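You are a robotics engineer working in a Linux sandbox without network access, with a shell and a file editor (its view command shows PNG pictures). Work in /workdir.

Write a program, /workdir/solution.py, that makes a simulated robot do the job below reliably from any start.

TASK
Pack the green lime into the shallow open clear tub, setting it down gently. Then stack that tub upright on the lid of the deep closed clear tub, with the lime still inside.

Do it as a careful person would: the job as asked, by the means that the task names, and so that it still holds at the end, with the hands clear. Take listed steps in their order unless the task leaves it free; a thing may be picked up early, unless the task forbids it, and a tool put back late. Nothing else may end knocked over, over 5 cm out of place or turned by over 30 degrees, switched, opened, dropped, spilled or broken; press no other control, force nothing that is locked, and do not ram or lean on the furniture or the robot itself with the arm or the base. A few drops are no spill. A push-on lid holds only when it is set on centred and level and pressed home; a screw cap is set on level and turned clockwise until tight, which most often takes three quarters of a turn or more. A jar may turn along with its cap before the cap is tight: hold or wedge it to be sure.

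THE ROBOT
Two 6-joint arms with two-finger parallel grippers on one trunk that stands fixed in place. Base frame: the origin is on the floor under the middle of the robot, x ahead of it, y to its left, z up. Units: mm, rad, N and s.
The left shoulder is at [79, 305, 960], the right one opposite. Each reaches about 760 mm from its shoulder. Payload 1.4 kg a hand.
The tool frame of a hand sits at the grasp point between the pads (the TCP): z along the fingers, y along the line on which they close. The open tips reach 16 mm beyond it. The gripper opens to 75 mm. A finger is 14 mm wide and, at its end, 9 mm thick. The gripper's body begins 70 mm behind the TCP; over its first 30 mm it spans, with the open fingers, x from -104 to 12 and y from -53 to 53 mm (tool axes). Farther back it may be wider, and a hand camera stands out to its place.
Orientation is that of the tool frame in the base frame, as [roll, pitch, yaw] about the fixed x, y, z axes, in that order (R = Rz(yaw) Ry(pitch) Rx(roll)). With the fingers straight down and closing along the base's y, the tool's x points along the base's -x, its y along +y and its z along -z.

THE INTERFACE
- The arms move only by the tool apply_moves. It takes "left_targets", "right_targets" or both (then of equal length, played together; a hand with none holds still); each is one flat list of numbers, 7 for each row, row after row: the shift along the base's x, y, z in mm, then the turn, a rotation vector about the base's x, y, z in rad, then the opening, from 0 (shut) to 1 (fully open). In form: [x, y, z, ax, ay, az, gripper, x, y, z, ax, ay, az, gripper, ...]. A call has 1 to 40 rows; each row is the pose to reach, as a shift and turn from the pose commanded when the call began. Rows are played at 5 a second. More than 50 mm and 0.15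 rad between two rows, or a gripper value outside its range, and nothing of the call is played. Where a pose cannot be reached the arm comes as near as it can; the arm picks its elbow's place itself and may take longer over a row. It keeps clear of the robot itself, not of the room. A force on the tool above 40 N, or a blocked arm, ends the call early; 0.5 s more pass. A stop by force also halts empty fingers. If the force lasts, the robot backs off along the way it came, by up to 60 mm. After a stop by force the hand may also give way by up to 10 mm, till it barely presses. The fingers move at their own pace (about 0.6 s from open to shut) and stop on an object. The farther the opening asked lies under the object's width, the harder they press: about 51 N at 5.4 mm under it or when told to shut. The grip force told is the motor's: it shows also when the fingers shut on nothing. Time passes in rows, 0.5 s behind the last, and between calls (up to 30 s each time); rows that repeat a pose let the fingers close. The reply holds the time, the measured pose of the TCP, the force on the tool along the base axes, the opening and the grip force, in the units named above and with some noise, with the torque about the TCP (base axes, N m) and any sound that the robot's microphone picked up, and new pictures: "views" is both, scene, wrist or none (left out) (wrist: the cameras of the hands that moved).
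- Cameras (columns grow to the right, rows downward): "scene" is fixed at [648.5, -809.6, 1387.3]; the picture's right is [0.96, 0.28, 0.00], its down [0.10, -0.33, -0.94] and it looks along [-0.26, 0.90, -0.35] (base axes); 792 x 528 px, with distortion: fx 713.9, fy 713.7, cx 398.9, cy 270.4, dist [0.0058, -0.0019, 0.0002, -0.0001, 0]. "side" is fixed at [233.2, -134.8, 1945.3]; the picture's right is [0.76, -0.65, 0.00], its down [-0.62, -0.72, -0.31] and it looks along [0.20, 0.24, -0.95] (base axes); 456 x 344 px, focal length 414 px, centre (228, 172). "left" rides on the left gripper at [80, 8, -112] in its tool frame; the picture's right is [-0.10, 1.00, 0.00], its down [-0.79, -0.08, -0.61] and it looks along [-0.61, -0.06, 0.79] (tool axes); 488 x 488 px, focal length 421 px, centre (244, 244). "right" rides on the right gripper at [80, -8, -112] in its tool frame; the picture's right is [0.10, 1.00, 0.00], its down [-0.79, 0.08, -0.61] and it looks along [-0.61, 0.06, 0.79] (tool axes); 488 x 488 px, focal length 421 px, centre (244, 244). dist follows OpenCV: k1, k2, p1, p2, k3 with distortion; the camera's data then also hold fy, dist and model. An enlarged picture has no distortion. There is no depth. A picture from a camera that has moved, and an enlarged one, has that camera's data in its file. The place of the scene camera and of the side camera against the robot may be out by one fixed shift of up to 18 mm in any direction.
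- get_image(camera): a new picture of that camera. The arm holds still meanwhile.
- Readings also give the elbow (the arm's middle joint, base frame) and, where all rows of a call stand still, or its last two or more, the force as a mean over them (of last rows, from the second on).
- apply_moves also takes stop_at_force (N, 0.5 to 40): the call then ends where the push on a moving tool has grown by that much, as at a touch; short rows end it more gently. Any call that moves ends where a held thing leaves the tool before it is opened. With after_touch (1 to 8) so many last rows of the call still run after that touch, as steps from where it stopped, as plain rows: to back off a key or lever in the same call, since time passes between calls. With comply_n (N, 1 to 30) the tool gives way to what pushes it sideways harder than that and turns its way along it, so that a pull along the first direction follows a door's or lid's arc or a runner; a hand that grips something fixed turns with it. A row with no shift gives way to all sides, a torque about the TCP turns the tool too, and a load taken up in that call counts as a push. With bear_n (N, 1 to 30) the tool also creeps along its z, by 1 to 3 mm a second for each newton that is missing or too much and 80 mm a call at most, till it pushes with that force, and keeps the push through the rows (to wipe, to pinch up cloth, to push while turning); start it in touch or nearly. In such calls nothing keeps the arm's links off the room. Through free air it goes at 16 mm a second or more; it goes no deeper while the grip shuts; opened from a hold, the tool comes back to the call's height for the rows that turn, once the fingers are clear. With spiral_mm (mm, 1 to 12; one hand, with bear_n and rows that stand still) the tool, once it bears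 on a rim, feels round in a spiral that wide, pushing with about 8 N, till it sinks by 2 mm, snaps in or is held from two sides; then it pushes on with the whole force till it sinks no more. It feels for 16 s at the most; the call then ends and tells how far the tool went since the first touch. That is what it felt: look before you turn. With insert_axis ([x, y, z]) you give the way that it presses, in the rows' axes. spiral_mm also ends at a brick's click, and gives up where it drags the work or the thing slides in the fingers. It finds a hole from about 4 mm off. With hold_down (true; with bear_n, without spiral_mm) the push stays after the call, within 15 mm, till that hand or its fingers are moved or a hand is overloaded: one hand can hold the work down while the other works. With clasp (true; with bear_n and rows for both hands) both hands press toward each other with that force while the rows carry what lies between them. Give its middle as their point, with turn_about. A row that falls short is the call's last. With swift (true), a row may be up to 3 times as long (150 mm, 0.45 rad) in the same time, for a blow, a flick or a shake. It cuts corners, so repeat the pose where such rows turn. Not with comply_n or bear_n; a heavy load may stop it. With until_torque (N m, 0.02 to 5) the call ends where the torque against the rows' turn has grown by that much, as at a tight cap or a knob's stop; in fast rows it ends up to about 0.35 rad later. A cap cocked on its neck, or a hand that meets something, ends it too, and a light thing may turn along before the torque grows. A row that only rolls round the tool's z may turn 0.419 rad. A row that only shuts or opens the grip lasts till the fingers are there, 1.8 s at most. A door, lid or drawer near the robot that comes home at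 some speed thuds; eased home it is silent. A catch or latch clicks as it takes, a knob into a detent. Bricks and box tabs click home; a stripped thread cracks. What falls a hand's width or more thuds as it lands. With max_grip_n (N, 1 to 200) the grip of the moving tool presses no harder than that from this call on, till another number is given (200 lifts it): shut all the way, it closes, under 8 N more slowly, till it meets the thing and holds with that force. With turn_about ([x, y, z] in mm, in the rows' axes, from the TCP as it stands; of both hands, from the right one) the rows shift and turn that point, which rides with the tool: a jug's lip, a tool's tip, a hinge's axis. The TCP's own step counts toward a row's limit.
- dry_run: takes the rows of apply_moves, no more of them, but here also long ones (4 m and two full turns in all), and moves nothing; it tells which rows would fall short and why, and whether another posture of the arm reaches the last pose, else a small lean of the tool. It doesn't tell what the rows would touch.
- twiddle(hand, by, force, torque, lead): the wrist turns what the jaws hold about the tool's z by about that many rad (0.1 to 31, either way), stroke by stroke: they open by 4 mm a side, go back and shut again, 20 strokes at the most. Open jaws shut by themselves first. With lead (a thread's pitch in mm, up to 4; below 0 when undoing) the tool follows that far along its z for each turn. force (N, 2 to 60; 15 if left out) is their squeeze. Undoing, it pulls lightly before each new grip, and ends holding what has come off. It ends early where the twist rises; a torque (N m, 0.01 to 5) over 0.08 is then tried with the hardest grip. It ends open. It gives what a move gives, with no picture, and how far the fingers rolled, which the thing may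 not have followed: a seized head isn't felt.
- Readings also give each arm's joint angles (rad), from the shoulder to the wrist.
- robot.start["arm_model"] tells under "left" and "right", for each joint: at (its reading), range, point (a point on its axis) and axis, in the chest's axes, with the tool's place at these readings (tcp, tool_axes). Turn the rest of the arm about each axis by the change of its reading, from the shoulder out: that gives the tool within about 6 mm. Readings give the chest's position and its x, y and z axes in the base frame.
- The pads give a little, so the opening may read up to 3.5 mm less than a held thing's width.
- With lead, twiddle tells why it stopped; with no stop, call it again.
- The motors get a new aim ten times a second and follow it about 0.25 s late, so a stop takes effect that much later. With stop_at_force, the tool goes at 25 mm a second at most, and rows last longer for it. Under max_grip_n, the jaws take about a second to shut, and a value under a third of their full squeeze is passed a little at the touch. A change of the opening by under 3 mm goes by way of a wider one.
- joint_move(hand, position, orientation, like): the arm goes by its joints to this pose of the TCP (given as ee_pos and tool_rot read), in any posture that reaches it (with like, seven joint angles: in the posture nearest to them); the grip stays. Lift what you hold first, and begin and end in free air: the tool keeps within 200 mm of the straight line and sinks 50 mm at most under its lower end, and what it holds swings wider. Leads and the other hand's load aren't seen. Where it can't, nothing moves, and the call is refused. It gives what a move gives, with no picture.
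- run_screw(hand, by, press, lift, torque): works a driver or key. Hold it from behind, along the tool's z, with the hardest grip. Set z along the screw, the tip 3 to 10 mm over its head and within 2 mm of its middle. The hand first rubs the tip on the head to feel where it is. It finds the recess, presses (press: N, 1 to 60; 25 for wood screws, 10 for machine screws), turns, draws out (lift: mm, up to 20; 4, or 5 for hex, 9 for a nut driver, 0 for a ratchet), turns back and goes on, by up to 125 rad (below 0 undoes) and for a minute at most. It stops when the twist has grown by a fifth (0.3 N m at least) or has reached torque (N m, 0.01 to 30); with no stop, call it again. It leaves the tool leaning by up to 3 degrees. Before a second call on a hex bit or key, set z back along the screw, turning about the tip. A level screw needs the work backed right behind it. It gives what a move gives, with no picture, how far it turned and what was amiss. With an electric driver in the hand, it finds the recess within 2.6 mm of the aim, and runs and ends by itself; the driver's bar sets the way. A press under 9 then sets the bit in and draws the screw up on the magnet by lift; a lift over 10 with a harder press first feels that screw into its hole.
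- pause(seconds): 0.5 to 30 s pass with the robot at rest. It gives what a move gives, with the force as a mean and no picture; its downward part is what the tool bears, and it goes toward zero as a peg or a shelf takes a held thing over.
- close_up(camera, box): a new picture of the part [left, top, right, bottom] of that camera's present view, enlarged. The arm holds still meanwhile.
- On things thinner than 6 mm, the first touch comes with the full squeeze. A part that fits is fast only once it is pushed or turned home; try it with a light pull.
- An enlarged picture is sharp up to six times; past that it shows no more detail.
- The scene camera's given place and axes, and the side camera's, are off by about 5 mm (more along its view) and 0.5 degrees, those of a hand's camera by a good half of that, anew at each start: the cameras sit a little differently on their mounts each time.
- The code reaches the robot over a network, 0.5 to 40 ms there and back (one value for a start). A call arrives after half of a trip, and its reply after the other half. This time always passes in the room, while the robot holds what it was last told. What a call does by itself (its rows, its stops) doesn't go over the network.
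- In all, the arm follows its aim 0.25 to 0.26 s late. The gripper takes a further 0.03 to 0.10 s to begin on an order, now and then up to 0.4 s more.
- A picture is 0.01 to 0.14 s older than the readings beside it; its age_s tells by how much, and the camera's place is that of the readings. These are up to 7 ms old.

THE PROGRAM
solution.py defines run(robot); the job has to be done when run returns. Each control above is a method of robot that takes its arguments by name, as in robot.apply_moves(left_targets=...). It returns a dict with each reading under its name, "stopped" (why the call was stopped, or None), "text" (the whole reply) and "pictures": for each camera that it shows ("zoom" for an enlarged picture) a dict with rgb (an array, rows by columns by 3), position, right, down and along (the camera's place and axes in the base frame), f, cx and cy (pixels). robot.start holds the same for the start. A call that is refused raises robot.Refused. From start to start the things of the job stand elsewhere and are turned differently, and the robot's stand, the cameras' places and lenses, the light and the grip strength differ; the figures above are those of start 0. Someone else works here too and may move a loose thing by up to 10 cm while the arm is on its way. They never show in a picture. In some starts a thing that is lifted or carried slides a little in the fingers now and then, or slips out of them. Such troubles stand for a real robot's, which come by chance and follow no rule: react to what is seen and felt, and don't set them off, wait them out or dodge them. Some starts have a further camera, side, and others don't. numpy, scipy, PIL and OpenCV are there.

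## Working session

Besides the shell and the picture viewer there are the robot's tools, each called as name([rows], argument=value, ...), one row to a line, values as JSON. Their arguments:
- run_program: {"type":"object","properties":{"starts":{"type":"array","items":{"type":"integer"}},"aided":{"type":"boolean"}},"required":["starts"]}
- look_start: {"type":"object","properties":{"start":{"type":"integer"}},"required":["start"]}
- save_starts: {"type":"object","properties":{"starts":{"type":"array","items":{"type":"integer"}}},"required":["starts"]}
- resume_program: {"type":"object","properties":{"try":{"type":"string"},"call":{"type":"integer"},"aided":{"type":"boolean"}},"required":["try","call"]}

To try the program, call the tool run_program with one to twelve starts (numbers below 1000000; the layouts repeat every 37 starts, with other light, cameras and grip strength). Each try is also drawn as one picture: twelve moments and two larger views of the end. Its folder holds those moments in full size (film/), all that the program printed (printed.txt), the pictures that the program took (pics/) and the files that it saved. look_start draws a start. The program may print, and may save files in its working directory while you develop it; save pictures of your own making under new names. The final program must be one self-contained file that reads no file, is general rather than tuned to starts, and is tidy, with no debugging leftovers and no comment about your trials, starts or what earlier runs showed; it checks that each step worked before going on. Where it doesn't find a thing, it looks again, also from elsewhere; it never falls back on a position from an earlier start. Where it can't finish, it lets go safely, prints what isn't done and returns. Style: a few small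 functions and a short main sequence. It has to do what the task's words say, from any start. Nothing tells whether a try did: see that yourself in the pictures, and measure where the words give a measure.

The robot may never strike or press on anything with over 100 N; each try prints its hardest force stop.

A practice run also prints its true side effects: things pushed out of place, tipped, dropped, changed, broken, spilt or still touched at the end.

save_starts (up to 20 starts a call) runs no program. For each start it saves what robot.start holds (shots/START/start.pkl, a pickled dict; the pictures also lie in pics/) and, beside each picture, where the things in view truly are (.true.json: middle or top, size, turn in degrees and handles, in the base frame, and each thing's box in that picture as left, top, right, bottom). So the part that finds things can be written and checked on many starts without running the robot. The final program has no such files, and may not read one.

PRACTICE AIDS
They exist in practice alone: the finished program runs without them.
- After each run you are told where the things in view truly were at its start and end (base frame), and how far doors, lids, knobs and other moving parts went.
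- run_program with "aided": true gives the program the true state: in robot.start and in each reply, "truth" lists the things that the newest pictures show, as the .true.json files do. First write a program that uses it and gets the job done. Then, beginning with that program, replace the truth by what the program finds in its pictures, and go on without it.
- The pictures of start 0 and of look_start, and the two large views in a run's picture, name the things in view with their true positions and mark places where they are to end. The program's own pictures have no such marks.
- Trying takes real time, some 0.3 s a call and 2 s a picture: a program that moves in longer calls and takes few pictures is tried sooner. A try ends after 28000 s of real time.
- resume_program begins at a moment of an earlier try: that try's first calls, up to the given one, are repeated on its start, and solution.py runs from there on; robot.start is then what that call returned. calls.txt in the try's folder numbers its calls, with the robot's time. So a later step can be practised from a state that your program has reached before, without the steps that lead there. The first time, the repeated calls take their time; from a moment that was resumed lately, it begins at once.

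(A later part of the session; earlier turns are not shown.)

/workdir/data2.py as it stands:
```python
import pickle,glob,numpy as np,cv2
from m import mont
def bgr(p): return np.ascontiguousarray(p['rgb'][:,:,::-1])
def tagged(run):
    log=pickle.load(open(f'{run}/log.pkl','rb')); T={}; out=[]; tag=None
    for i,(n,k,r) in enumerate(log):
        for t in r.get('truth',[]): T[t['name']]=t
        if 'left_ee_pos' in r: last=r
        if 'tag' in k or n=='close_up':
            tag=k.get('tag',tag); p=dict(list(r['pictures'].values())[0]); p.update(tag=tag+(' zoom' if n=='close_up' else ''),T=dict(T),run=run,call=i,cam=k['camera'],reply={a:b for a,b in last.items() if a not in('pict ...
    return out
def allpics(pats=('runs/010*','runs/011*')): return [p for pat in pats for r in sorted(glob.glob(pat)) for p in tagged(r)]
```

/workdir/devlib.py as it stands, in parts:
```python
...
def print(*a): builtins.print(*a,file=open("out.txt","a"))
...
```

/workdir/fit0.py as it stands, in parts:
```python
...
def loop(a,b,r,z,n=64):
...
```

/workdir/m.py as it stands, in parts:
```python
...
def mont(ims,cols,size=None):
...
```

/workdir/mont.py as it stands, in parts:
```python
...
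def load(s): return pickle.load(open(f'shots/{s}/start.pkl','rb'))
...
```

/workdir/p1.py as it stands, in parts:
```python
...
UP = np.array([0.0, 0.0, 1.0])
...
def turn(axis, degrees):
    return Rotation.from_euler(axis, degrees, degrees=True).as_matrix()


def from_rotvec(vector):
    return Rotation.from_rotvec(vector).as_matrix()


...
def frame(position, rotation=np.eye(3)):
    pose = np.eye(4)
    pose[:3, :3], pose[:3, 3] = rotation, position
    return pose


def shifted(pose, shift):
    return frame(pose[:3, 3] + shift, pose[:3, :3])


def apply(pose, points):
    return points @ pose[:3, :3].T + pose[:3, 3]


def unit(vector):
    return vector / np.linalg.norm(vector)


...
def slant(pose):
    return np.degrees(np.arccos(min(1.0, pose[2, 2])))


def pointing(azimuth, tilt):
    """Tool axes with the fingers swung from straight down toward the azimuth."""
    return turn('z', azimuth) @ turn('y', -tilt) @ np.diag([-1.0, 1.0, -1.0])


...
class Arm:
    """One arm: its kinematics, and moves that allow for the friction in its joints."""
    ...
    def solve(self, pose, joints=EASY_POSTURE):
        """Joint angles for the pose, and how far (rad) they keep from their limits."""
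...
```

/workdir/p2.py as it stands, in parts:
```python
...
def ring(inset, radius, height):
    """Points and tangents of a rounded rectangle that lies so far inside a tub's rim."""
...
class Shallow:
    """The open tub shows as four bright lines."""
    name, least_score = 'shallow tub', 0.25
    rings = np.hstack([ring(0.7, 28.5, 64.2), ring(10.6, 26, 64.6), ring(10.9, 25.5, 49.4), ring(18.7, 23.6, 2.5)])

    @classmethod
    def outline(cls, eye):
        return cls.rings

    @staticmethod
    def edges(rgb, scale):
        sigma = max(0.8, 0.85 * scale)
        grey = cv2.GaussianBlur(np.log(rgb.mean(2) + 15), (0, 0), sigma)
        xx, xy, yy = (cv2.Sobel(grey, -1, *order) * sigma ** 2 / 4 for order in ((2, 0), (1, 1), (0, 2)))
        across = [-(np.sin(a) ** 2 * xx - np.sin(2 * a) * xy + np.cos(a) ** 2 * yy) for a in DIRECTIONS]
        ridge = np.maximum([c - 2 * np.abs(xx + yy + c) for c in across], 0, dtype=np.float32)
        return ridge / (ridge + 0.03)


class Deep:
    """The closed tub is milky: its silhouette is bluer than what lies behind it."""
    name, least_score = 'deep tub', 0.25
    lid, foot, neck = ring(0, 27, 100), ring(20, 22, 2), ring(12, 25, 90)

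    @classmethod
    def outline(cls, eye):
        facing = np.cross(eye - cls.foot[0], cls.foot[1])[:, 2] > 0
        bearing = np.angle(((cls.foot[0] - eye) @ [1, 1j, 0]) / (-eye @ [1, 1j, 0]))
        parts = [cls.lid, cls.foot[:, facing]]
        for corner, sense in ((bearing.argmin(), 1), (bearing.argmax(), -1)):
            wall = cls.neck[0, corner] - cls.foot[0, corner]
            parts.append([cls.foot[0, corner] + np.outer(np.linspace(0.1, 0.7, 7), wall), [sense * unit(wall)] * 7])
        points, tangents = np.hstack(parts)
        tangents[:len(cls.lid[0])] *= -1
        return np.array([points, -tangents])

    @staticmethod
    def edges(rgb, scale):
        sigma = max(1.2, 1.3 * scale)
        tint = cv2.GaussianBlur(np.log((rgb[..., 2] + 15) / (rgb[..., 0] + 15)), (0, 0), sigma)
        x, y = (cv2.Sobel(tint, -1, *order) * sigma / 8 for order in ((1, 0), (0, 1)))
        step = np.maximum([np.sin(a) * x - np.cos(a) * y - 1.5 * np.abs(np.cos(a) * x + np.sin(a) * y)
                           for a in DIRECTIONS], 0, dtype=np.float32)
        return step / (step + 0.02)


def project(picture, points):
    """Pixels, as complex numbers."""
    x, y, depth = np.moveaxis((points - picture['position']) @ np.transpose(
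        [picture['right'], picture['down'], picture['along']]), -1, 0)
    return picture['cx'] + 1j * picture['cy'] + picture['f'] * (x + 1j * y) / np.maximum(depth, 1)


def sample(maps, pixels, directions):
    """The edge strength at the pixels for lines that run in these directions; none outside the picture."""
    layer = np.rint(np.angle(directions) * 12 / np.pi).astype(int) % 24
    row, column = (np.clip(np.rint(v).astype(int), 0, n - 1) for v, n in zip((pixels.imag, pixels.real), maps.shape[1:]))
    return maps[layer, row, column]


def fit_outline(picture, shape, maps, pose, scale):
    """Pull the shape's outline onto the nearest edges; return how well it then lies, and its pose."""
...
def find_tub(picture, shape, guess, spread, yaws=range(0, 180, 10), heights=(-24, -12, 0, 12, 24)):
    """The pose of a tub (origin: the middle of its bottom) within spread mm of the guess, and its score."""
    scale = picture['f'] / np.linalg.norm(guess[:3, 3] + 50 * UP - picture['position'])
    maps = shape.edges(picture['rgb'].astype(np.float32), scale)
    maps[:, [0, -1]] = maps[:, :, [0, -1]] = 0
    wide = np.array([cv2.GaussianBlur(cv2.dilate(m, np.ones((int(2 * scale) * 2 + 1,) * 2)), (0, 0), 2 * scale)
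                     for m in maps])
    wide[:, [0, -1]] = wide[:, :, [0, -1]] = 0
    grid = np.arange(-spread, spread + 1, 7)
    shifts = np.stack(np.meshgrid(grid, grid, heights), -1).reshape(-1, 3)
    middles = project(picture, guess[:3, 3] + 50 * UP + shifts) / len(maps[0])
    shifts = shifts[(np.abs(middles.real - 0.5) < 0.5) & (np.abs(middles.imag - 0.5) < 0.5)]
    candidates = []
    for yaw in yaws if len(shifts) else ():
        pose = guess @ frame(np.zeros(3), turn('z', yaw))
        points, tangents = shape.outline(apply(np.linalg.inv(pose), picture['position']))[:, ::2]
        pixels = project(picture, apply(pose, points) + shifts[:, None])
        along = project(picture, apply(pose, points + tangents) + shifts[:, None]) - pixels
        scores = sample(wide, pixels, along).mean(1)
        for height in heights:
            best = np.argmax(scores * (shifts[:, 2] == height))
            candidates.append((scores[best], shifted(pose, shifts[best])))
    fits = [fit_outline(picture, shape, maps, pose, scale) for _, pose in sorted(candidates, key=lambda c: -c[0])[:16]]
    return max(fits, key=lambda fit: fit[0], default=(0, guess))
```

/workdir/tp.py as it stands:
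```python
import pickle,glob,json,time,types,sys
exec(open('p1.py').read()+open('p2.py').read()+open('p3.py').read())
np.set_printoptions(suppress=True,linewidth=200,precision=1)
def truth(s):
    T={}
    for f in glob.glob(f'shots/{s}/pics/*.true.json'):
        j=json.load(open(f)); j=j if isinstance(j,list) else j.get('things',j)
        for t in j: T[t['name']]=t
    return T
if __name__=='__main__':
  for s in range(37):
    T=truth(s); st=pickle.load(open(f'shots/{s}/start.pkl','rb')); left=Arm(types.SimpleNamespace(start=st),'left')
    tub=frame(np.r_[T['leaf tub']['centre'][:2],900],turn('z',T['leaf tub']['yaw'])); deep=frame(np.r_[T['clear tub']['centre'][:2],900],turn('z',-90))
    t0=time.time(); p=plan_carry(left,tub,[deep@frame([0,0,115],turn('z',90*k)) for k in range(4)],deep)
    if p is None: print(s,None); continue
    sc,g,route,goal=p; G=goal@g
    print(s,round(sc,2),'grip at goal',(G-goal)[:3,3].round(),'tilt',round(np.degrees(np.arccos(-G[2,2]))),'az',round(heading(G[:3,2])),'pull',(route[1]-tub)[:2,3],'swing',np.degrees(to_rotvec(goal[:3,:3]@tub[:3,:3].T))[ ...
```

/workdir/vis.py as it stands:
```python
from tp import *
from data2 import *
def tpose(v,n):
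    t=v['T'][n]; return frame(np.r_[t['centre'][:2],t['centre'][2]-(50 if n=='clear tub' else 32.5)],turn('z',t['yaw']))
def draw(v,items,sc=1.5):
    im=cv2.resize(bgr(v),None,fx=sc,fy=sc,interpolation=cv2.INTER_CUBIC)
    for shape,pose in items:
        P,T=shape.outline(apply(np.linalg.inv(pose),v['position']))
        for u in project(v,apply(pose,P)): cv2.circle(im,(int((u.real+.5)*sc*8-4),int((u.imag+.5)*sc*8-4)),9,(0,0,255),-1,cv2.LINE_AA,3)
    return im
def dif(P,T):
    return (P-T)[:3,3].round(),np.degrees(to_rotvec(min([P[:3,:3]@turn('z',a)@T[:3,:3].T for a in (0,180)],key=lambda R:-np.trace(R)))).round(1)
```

```bash
cd /workdir; python - <<'E'
s=open('p2.py').read()
s=s.replace("""        points, tangents = np.hstack(parts)
        tangents[:len(cls.lid[0])] *= -1
        return np.array([points, -tangents])
""","        return np.hstack(parts)\n")
s=s.replace("facing = np.cross(eye - cls.foot[0], cls.foot[1])[:, 2] > 0","facing = np.cross(eye - cls.foot[0], cls.foot[1])[:, 2] > 0")
open('p2.py','w').write(s)
E
python t.py; cat > t.py <<'E'
from vis import *
V=allpics(); ims=[]
for tag in ('survey deep','observe zoom'):
  for v in [v for v in V if v['tag']==tag][:6]:
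    T=tpose(v,'clear tub'); t0=time.time(); sc,P=find_tub(v,Deep,T,60,yaws=(-10,0,10)); print(tag,round(sc,2),*dif(P,T),round(time.time()-t0,1)); ims.append(draw(v,[(Deep,P)])[:500])
cv2.imwrite('my/a.png',mont(ims[:2]+ims[6:7]+ims[10:11],2))
E
python t.py
```

```text
{'name': 'tub lid', 'centre': [490.0, 280.0, 1006.0], 'size': [176.0, 162.0, 18.0], 'yaw': -90.0, 'tilt': 0, 'foot_top_z': [997.0, 1015.0], 'handles': [[490.0, 280.0, 1013.0]]} {'name': 'clear tub', 'centre': [490.0, 280.0, 950.0], 'size': [176.0, 162.0, 100.0], 'yaw': -90.0, 'tilt': 0, 'foot_top_z': [900.0, 1000.0]}
1 44556887885648776777777883787778751000000000001101005422 10000000000055455 45444350340000
-1 00000000000000000000000000000000000003400000000000000000 00000000000000000 00000000001244
1 54556888876788777777777787776300775000000010001200002344 4303440000000000 33334404300000
-1 00000000000000000000000000000000000025430000000000000000 0000000000000000 00000000002345
1 53557887887586777777777858888778876000121000000100005424 4454555545000000 44445405533200
-1 00000000000000000000000000000000000000000001000000000000 0000000000000000 00000000000000
1 45568888887847777777777787788888998500000000000001102321 10000000000000002 44443431300000
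-1 00000000000000000000000000000000000000000201000000000000 00000000000000000 00000000045534
1 55787777778777677777777774068888889864000010110000000134 00000000011334320 55443440000000
-1 00000000000000000000000000000000000000043000000010000000 20000000000000000 00000005566665
1 78988888877577777777777000677778888898600000000000000004 31023122321221302 23444442100110
-1 00000000000000000000000000000000000000001111112120211100 00000000000000000 00000000000000
survey deep 0.38 [ -8.  -2. -15.] [-2.9  2.9  3. ] 0.8
survey deep 0.4 [ -3.   2. -12.] [-0.9  2.5  2. ] 0.6
survey deep 0.42 [  8. -12. -10.] [-0.7  4.  -1. ] 0.6
survey deep 0.37 [  5.   3. -14.] [ 2.  -0.4 -1.9] 0.6
survey deep 0.36 [ 21. -10.  24.] [-1.4 -5.7 -2.9] 0.6
survey deep 0.36 [29. -6.  7.] [ 1.2 -3.9  0.5] 0.4
observe zoom 0.36 [ 9.  3. -6.] [-0.9 -6.2  4.4] 0.5
observe zoom 0.35 [12. 22. 37.] [ 1.6 -5.1  1.1] 0.5
observe zoom 0.38 [-18.  16.  -5.] [ 3.2  5.5 -1.9] 0.5
observe zoom 0.35 [ -2.   8. -13.] [ 0.   2.2 -1.7] 0.6
observe zoom 0.35 [ 6. 17. 16.] [ 0.5 -3.6  1.3] 0.5
observe zoom 0.31 [-0. 19. 14.] [ 2.9 -3.6  0.7] 0.6
```

View /workdir/my/a.png

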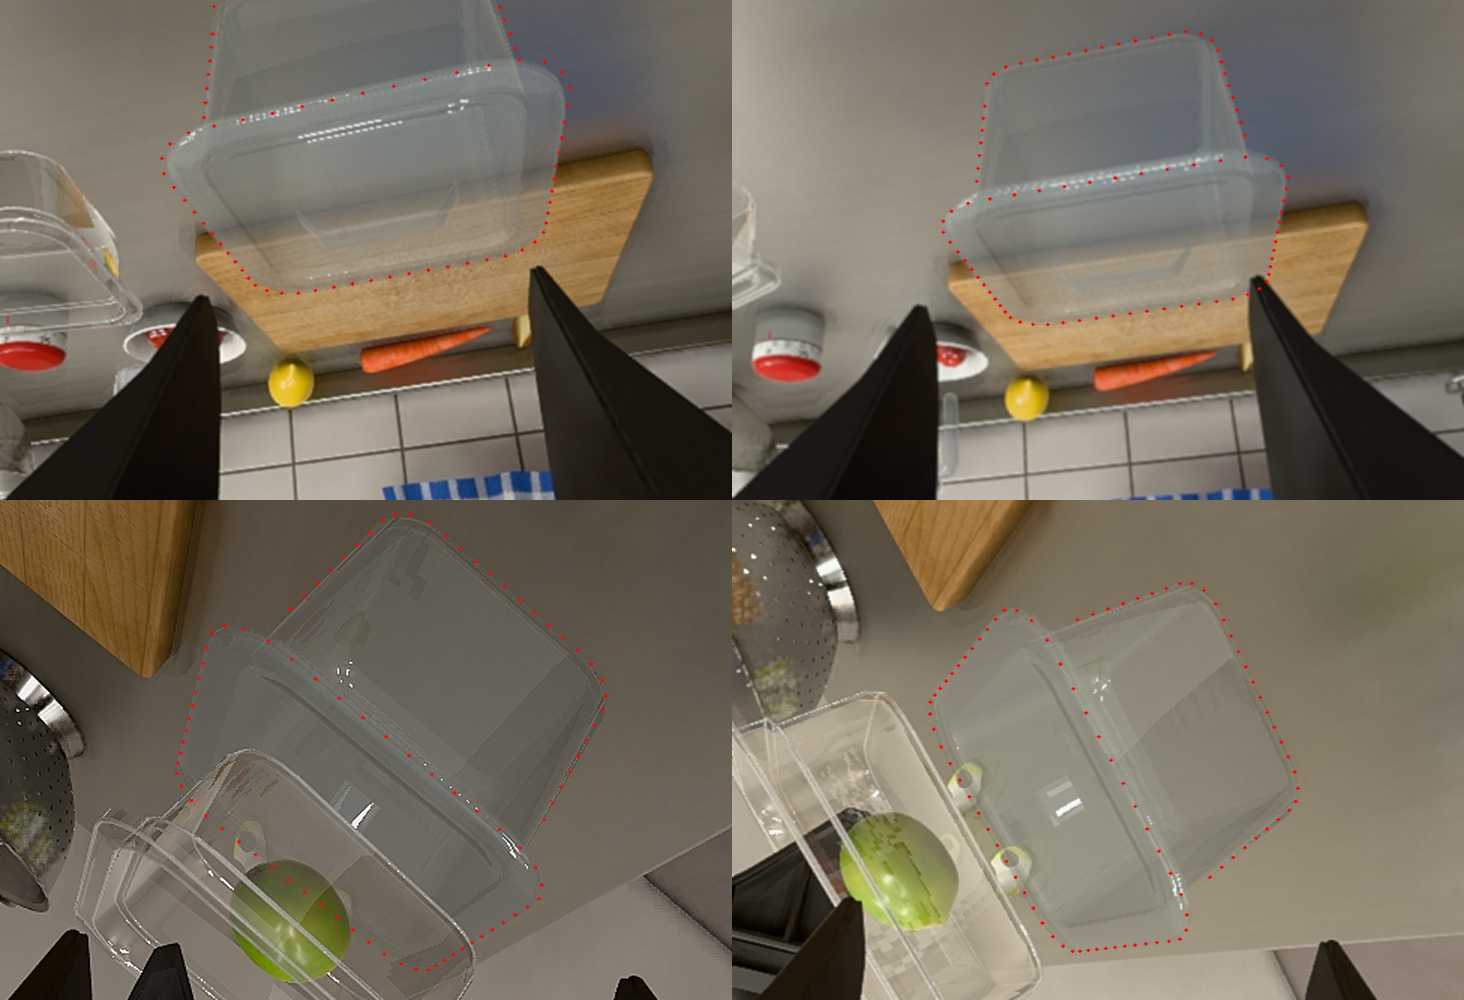

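```bash
cd /workdir; python - <<'E'
s=open('p2.py').read()
a=s.index("    lid, foot, neck ="); b=s.index("    @staticmethod\n    def edges(rgb, scale):\n        sigma = max(1.2")
s=s[:a]+'''    top, skirt, neck, foot = ring(1, 27, 102), ring(0, 27, 97), ring(12, 25, 90), ring(20, 22, 2)

    @classmethod
    def outline(cls, eye):
        def facing(loop):
            return np.cross(eye - loop[0], loop[1])[:, 2] > 0

        def bearing(loop):
            return np.angle(((loop[0] - eye) @ [1, 1j, 0]) / (-eye @ [1, 1j, 0]))

        body, lid = bearing(cls.neck), bearing(cls.skirt)
        overhang = facing(cls.skirt) & ((lid < body.min()) | (lid > body.max()))
        parts = [cls.top[:, ~facing(cls.top)], cls.skirt[:, overhang], cls.foot[:, facing(cls.foot)]]
        for corner, sense in ((body.argmin(), 1), (body.argmax(), -1)):
            wall = cls.neck[0, corner] - cls.foot[0, corner]
            parts.append([cls.foot[0, corner] + np.outer(np.linspace(0.1, 0.7, 8), wall), [sense * unit(wall)] * 8])
        return np.hstack(parts)

'''+s[b:]
open('p2.py','w').write(s)
E
cat > t.py <<'E'
from vis import *
V=[v for v in allpics() if v['tag'] in('deep','survey deep','observe zoom') and not (v['run'].endswith('11') and 'zoom' in v['tag'])]; E=[]
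for v in V:
    T=tpose(v,'clear tub'); sc,P=find_tub(v,Deep,T,60,yaws=(-10,0,10)); scale=v['f']/np.linalg.norm(T[:3,3]+50*UP-v['position'])
    E.append([v,Deep.edges(v['rgb'].astype(np.float32),scale),P,scale])
def setg(g): Deep.top,Deep.skirt,Deep.neck,Deep.foot=ring(g[0],g[1],g[2]),ring(0,g[1],g[3]),ring(g[4],g[5],90),ring(g[6],g[5],g[7])
g=np.array([1,27,102,97,12,24,20,2.]); offs=np.linspace(-2.5,2.5,31)
for it in range(10):
    H=np.zeros((8,8));b=np.zeros(8);S=[]
    for e in E:
        setg(g); v,maps,P,scale=e; sc,P=fit_outline(v,Deep,maps,P,scale); e[2]=P; S.append(sc)
        eye=apply(np.linalg.inv(P),v['position']); pts,tan=Deep.outline(eye); u=project(v,apply(P,pts)); a=project(v,apply(P,pts+tan))-u; n=1j*a/abs(a)
        st=sample(maps,u[:,None]+np.outer(n,offs*1.5*scale),a[:,None]); pull=st**2*np.exp(-offs**2/2); w=pull.max(1); pk=pull*(pull>.7*w[:,None])+1e-9; miss=1.5*pk@offs/pk.sum(1)
        J=[((project(v,apply(P@frame(.1*x[:3],from_rotvec(.001*x[3:])),pts))-u)/n).real/scale/.1 for x in np.eye(6)]
        try:
            for x in np.eye(8):
                setg(g+1e-4*x); J.append(((project(v,apply(P,Deep.outline(eye)[0]))-u)/n).real/scale/1e-4)
        except ValueError: continue
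        J=np.array(J).T
        if abs(J).max()>20: continue
        A=J.T*w@J; r=J.T@(w*miss); K=A[6:,:6]@np.linalg.inv(A[:6,:6]+1e-3*np.eye(6)); H+=A[6:,6:]-K@A[:6,6:]; b+=r[6:]-K@r[:6]
    H[2,2]+=1e4
    g=g+1.3*np.linalg.solve(H+.3*np.eye(8),b); print(g,np.mean(S).round(3),np.min(S).round(3))
E
python t.py
```

```text
[  0.5  30.8 102.   97.7  12.8  23.6  20.2   3.8] 0.436 0.365
[  0.2  33.1 102.   98.4  13.3  23.3  20.3   5. ] 0.449 0.372
[ -0.1  34.6 102.   98.9  13.6  23.1  20.3   6. ] 0.454 0.377
[ -0.1  35.6 102.   99.3  13.9  23.1  20.4   6.6] 0.455 0.374
[ -0.1  36.3 102.   99.5  14.1  23.   20.5   7.1] 0.457 0.382
[ -0.1  36.7 102.   99.7  14.2  23.   20.6   7.4] 0.458 0.375
[ -0.1  37.1 102.   99.8  14.3  23.   20.6   7.6] 0.459 0.375
[ -0.1  37.3 102.  100.   14.4  23.   20.6   7.8] 0.458 0.372
[ -0.1  37.5 102.  100.   14.4  23.1  20.6   7.9] 0.459 0.373
[ -0.1  37.7 102.  100.   14.4  23.1  20.6   8. ] 0.459 0.371
```

```bash
cd /workdir; python - <<'E'
s=open('p2.py').read()
s=s.replace("top, skirt, neck, foot = ring(1, 27, 102), ring(0, 27, 97), ring(12, 25, 90), ring(20, 22, 2)","lid, neck, foot = ring(0, 37, 100), ring(14.4, 23, 89), ring(20.6, 23, 7)")
s=s.replace("""        body, lid = bearing(cls.neck), bearing(cls.skirt)
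        overhang = facing(cls.skirt) & ((lid < body.min()) | (lid > body.max()))
        parts = [cls.top[:, ~facing(cls.top)], cls.skirt[:, overhang], cls.foot[:, facing(cls.foot)]]
""","""        body, lid = bearing(cls.neck), bearing(cls.lid)
        parts = [cls.lid[:, ~facing(cls.lid) | (lid < body.min()) | (lid > body.max())], cls.foot[:, facing(cls.foot)]]
""")
open('p2.py','w').write(s)
E
cat > t.py <<'E'
from vis import *
V=allpics(); 
for tag in ('observe zoom','observe low zoom','released zoom','released'):
  print(tag); R=[]
  for v in [v for v in V if v['tag']==tag and not v['run'].endswith('t11') and (tag!='released' or '011' in v['run'])]:
    D,T=tpose(v,'clear tub'),tpose(v,'leaf tub')
    sd,PD=find_tub(v,Deep,D,60,yaws=(-10,0,10)); C=PD@np.linalg.inv(D)
    st,PT=find_tub(v,Shallow,C@T,21,yaws=(0,),heights=(-12,0,12))
    Q=np.linalg.inv(C)@PT; e=apply(Q,32.5*UP)-apply(T,32.5*UP)
    print(' ',v['run'][9:],round(sd,2),round(st,2),'err',e,'rot',dif(Q,T)[1],'slant %.1f'%slant(Q),'true',v['T']['leaf tub']['tilt']); R.append(e)
  print('  mean',np.mean(R,0),'sd',np.std(R,0))
E
python t.py
```

```text
observe zoom
  start0 0.43 0.42 err [0.3 1.7 0.3] rot [ 1.3  3.  -0.5] slant 3.3 true 3
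  start1 0.44 0.2 err [-0.2  0.1  0.9] rot [-0.3 -0.7  0.3] slant 0.8 true 1
  start8 0.46 0.32 err [-0.5  2.1  0.1] rot [-2.  -0.3 -0.6] slant 2.1 true 1
  start9 0.44 0.29 err [ 0.6 -1.3  0.7] rot [-0.3  0.7  0. ] slant 0.8 true 1
  start10 0.43 0.23 err [-7.   1.5  1.1] rot [-5.   2.1  0.6] slant 5.4 true 5
  start12 0.39 0.35 err [-0.3  3.4  0.2] rot [2.6 5.3 0.1] slant 5.9 true 6
  start13 0.45 0.21 err [ 0.1  0.2 -0.2] rot [ 4.4  0.5 -0.5] slant 4.4 true 5
  start2 0.44 0.23 err [-2.   3.9  1.1] rot [-2.4  0.2  4.5] slant 2.4 true 3
  start3 0.39 0.42 err [ 3.9 11.3 -4.4] rot [-3.4  0.4  0.6] slant 3.5 true 3
  start5 0.48 0.3 err [ 0.1  3.4 -0.1] rot [-4.4 -0.4 -0.2] slant 4.4 true 4
  mean [-0.5  2.6 -0. ] sd [2.6 3.3 1.5]
observe low zoom
  start10 0.36 0.2 err [ -0.2 -15.8  14. ] rot [ 0.5  1.4 -2. ] slant 1.4 true 5
  start12 0.35 0.3 err [-0.2  6.5 -5.4] rot [-4.5  2.4 -0.7] slant 5.1 true 4
  start13 0.38 0.3 err [-0.7  1.6 -0.1] rot [ 3.8  0.9 -0.2] slant 3.9 true 5
  start2 0.38 0.19 err [ -6.3 -19.9  13.9] rot [ 1.7  0.2 -1.8] slant 1.7 true 3
  start3 0.38 0.36 err [ 3.1 14.5 -4.4] rot [-4.3  0.1  0.3] slant 4.3 true 3
  start5 0.4 0.21 err [ -7.  -16.6  13.4] rot [ 0.8  0.7 -0.7] slant 1.1 true 1
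  mean [-1.9 -5.   5.2] sd [ 3.6 13.1  8.7]
released zoom
  start10 0.37 0.21 err [ -0.5 -10.9  13.4] rot [-0.2  0.6 -2.2] slant 0.6 true 2
  start12 0.36 0.16 err [ -7.3 -11.2  15.6] rot [ 0.7  1.5 -0.6] slant 1.7 true 2
  start13 0.36 0.26 err [0.  3.8 0.1] rot [-0.5 -1.1 -0.6] slant 1.2 true 1
  start2 0.36 0.18 err [-7.6 -8.9 12.1] rot [-1.   2.   0.1] slant 2.2 true 2
  start3 0.43 0.42 err [ 0.8  5.1 -1.4] rot [-2.4 -0.8 -0.8] slant 2.5 true 2
  start5 0.44 0.4 err [-0.6  5.1 -2. ] rot [-2.1  1.9  1.6] slant 2.9 true 2
  mean [-2.5 -2.8  6.3] sd [3.5 7.5 7.5]
released
  start10 0.33 0.17 err [  0.4 -12.4  13.5] rot [ 0.1  0.9 -2.2] slant 0.9 true 2
  start12 0.33 0.25 err [-0.2  2.9  1.3] rot [ 0.3  2.1 -0.6] slant 2.1 true 2
  start13 0.34 0.23 err [-0.4  2.4  0.1] rot [-0.3 -1.3 -0.3] slant 1.4 true 1
  start2 0.34 0.3 err [-1.2  2.2  1.2] rot [0.5 2.1 0.7] slant 2.1 true 2
  start3 0.41 0.35 err [ 0.5  4.1 -1.6] rot [-2.1 -1.1 -1.1] slant 2.3 true 2
  start5 0.41 0.34 err [-0.7  4.6 -1.7] rot [-1.8  2.4  2.3] slant 3.0 true 2
  mean [-0.2  0.6  2.1] sd [0.6 5.9 5.2]
```

```bash
cd /workdir; cat > t.py <<'E'
from tp import *
st=pickle.load(open(f'shots/0/start.pkl','rb')); arm=Arm(types.SimpleNamespace(start=st),'right')
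for D in [(490,230),(490,330),(590,230),(590,330)]:
  t=np.array([*D,1020.])
  for dist,az in ((430,90),(430,75),(430,60),(500,75)):
    o=[]
    for tilt in range(45,76,5):
        ok=[]
        for roll in range(-180,180,15):
            sight=pointing(az,tilt); axes=sight@turn('z',roll)@turn('y',23); P=frame(t-dist*sight[:,2]-axes@[80,0,-112],axes)
            if arm.solve(P)[1]>.08: ok.append(roll)
        if ok: o.append((tilt,ok))
        if len(o)>1: break
    print(D,dist,az,o)
E
python t.py
```

```text
(490, 230) 430 90 [(50, [-75]), (55, [-75])]
(490, 230) 430 75 [(45, [-90]), (50, [-90, -75, 135])]
(490, 230) 430 60 [(45, [-105, -90]), (50, [-105, -90, -75, 120])]
(490, 230) 500 75 [(50, [-90]), (55, [-90, -75, -60, 150])]
(490, 330) 430 90 [(55, [-75]), (60, [-75])]
(490, 330) 430 75 [(50, [-90, 135]), (55, [-90, -75, 135])]
(490, 330) 430 60 [(50, [-105, 120]), (55, [-105, -90, 105, 120])]
(490, 330) 500 75 [(50, [-90]), (55, [-90, -75])]
(590, 230) 430 90 [(65, [-75, -60]), (70, [-75, -60])]
(590, 230) 430 75 [(50, [-90]), (55, [-90, -75, 150])]
(590, 230) 430 60 [(45, [-105]), (50, [-105, -90, 135])]
(590, 230) 500 75 [(55, [-75]), (60, [-90, -75, -60])]
(590, 330) 430 90 [(65, [-75]), (70, [-90, -75, -60])]
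(590, 330) 430 75 [(55, [-90]), (60, [-90, -75])]
(590, 330) 430 60 [(50, [-105]), (55, [-105, -90, 120])]
(590, 330) 500 75 [(55, [-90]), (60, [-90, -75])]
```

```bash
cd /workdir; python - <<'E'
s=open('p2.py').read()
a=s.index("    grid = np.arange(-spread")
s=s[:a]+'''    grid = np.arange(-spread, spread + 1, min(7, spread / 6))
    shifts = np.stack(np.meshgrid(grid, grid, heights), -1).reshape(-1, 3)
    middles = project(picture, guess[:3, 3] + 50 * UP + shifts) / len(maps[0])
    shifts = shifts[(np.abs(middles.real - 0.5) < 0.5) & (np.abs(middles.imag - 0.5) < 0.5)]
    candidates = []
    for yaw in yaws:
        pose = guess @ frame(np.zeros(3), turn('z', yaw))
        points, tangents = shape.outline(apply(np.linalg.inv(pose), picture['position']))[:, ::2]
        pixels = project(picture, apply(pose, points) + shifts[:, None])
        along = project(picture, apply(pose, points + tangents) + shifts[:, None]) - pixels
        scores = sample(wide, pixels, along).mean(1)
        for _ in range(min(8, len(shifts))):
            best = scores.argmax()
            candidates.append((scores[best], shifted(pose, shifts[best])))
            scores[np.abs(pixels - pixels[best])[:, ::8].max(1) < 6 * scale] = 0
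    fits = [fit_outline(picture, shape, maps, pose, scale) for _, pose in sorted(candidates, key=lambda c: -c[0])[:20]]
    return max(fits, key=lambda fit: fit[0], default=(0, guess))


'''
open('p2.py','w').write(s)
E
cat > t.py <<'E'
from vis import *
V=allpics(); ims=[]
for tag in ('observe zoom','observe low zoom','released zoom'):
  print(tag); R=[]
  for v in [v for v in V if v['tag']==tag and not v['run'].endswith('t11') and (tag!='released' or '011' in v['run'])]:
    D,T=tpose(v,'clear tub'),tpose(v,'leaf tub')
    sd,PD=find_tub(v,Deep,D,60,yaws=(-10,0,10)); C=PD@np.linalg.inv(D)
    st,PT=find_tub(v,Shallow,shifted(C@T,[8,-6,5]),24,yaws=(-5,0,5),heights=np.arange(-20,21,4))
    Q=np.linalg.inv(C)@PT; e=apply(Q,32.5*UP)-apply(T,32.5*UP)
    print(' ',v['run'][9:],round(sd,2),round(st,2),'err',e,'rot',dif(Q,T)[1],'slant %.1f'%slant(Q),'true',v['T']['leaf tub']['tilt']); R.append(e)
    if np.abs(e).max()>6: ims.append(draw(v,[(Deep,PD),(Shallow,PT)])[:600,:600])
  print('  mean',np.mean(R,0),'sd',np.std(R,0))
cv2.imwrite('my/a.png',mont(ims[:6],3))
E
python t.py
```

```text
observe zoom
  start0 0.43 0.42 err [0.6 1.  0.6] rot [ 1.7  3.2 -0.3] slant 3.6 true 3
  start1 0.44 0.2 err [-0.2  0.   0.9] rot [-0.3 -0.7  0.2] slant 0.8 true 1
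  start8 0.46 0.32 err [-0.4  2.3  0.1] rot [-2.  -0.3 -0.6] slant 2.0 true 1
  start9 0.44 0.3 err [ 0.6 -1.3  0.7] rot [-0.3  0.7  0. ] slant 0.7 true 1
  start10 0.43 0.22 err [-3.5 -0.5  1.9] rot [-4.7  2.1  2.5] slant 5.1 true 5
  start12 0.39 0.37 err [-0.3  3.1  0.1] rot [ 2.4  5.3 -0.1] slant 5.8 true 6
  start13 0.45 0.21 err [ 0.4  0.2 -0.6] rot [ 4.4  0.6 -0.5] slant 4.4 true 5
  start2 0.44 0.24 err [-1.8  3.5  1.1] rot [-2.3  0.3  4.5] slant 2.3 true 3
  start3 0.39 0.44 err [ 3.9 11.  -4.7] rot [-3.7  0.3  0.6] slant 3.7 true 3
  start5 0.48 0.3 err [ 0.2  3.3 -0.1] rot [-4.4 -0.4 -0.3] slant 4.5 true 4
  mean [-0.   2.3 -0. ] sd [1.8 3.3 1.7]
observe low zoom
  start10 0.36 0.2 err [ -9.5 -21.6  16.6] rot [ 1.   1.2 -3.2] slant 1.5 true 5
  start12 0.36 0.37 err [ 0.1  0.3 -0.7] rot [ 1.9  3.  -0.5] slant 3.5 true 4
  start13 0.38 0.3 err [-0.8  2.3 -0.5] rot [ 3.4  0.7 -0.4] slant 3.5 true 5
  start2 0.37 0.23 err [ -8.5 -12.   11.4] rot [2.  1.3 3.2] slant 2.3 true 3
  start3 0.39 0.46 err [ 3.7 12.8 -5.2] rot [-4.6 -0.  -0.7] slant 4.6 true 3
  start5 0.4 0.24 err [  2.6 -11.8  11.1] rot [ 0.8  0.2 -0.6] slant 0.8 true 1
  mean [-2.1 -5.   5.5] sd [ 5.1 11.3  7.9]
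released zoom
  start10 0.37 0.45 err [-2.8  8.5 -6.3] rot [-4.8  2.9  3. ] slant 5.6 true 2
  start12 0.36 0.2 err [ -0.3 -23.4  21.5] rot [0.9 2.  2.1] slant 2.2 true 2
  start13 0.36 0.27 err [ 0.1  3.8 -0.2] rot [-0.9 -1.1 -0.7] slant 1.4 true 1
  start2 0.36 0.38 err [-0.7  2.4  1. ] rot [0.7 2.1 0.2] slant 2.2 true 2
  start3 0.43 0.43 err [ 0.8  5.1 -1.3] rot [-2.3 -0.8 -0.7] slant 2.4 true 2
  start5 0.44 0.44 err [-0.6  5.3 -1.7] rot [-1.8  2.1  1.9] slant 2.8 true 2
  mean [-0.6  0.3  2.1] sd [ 1.1 10.8  8.9]
```

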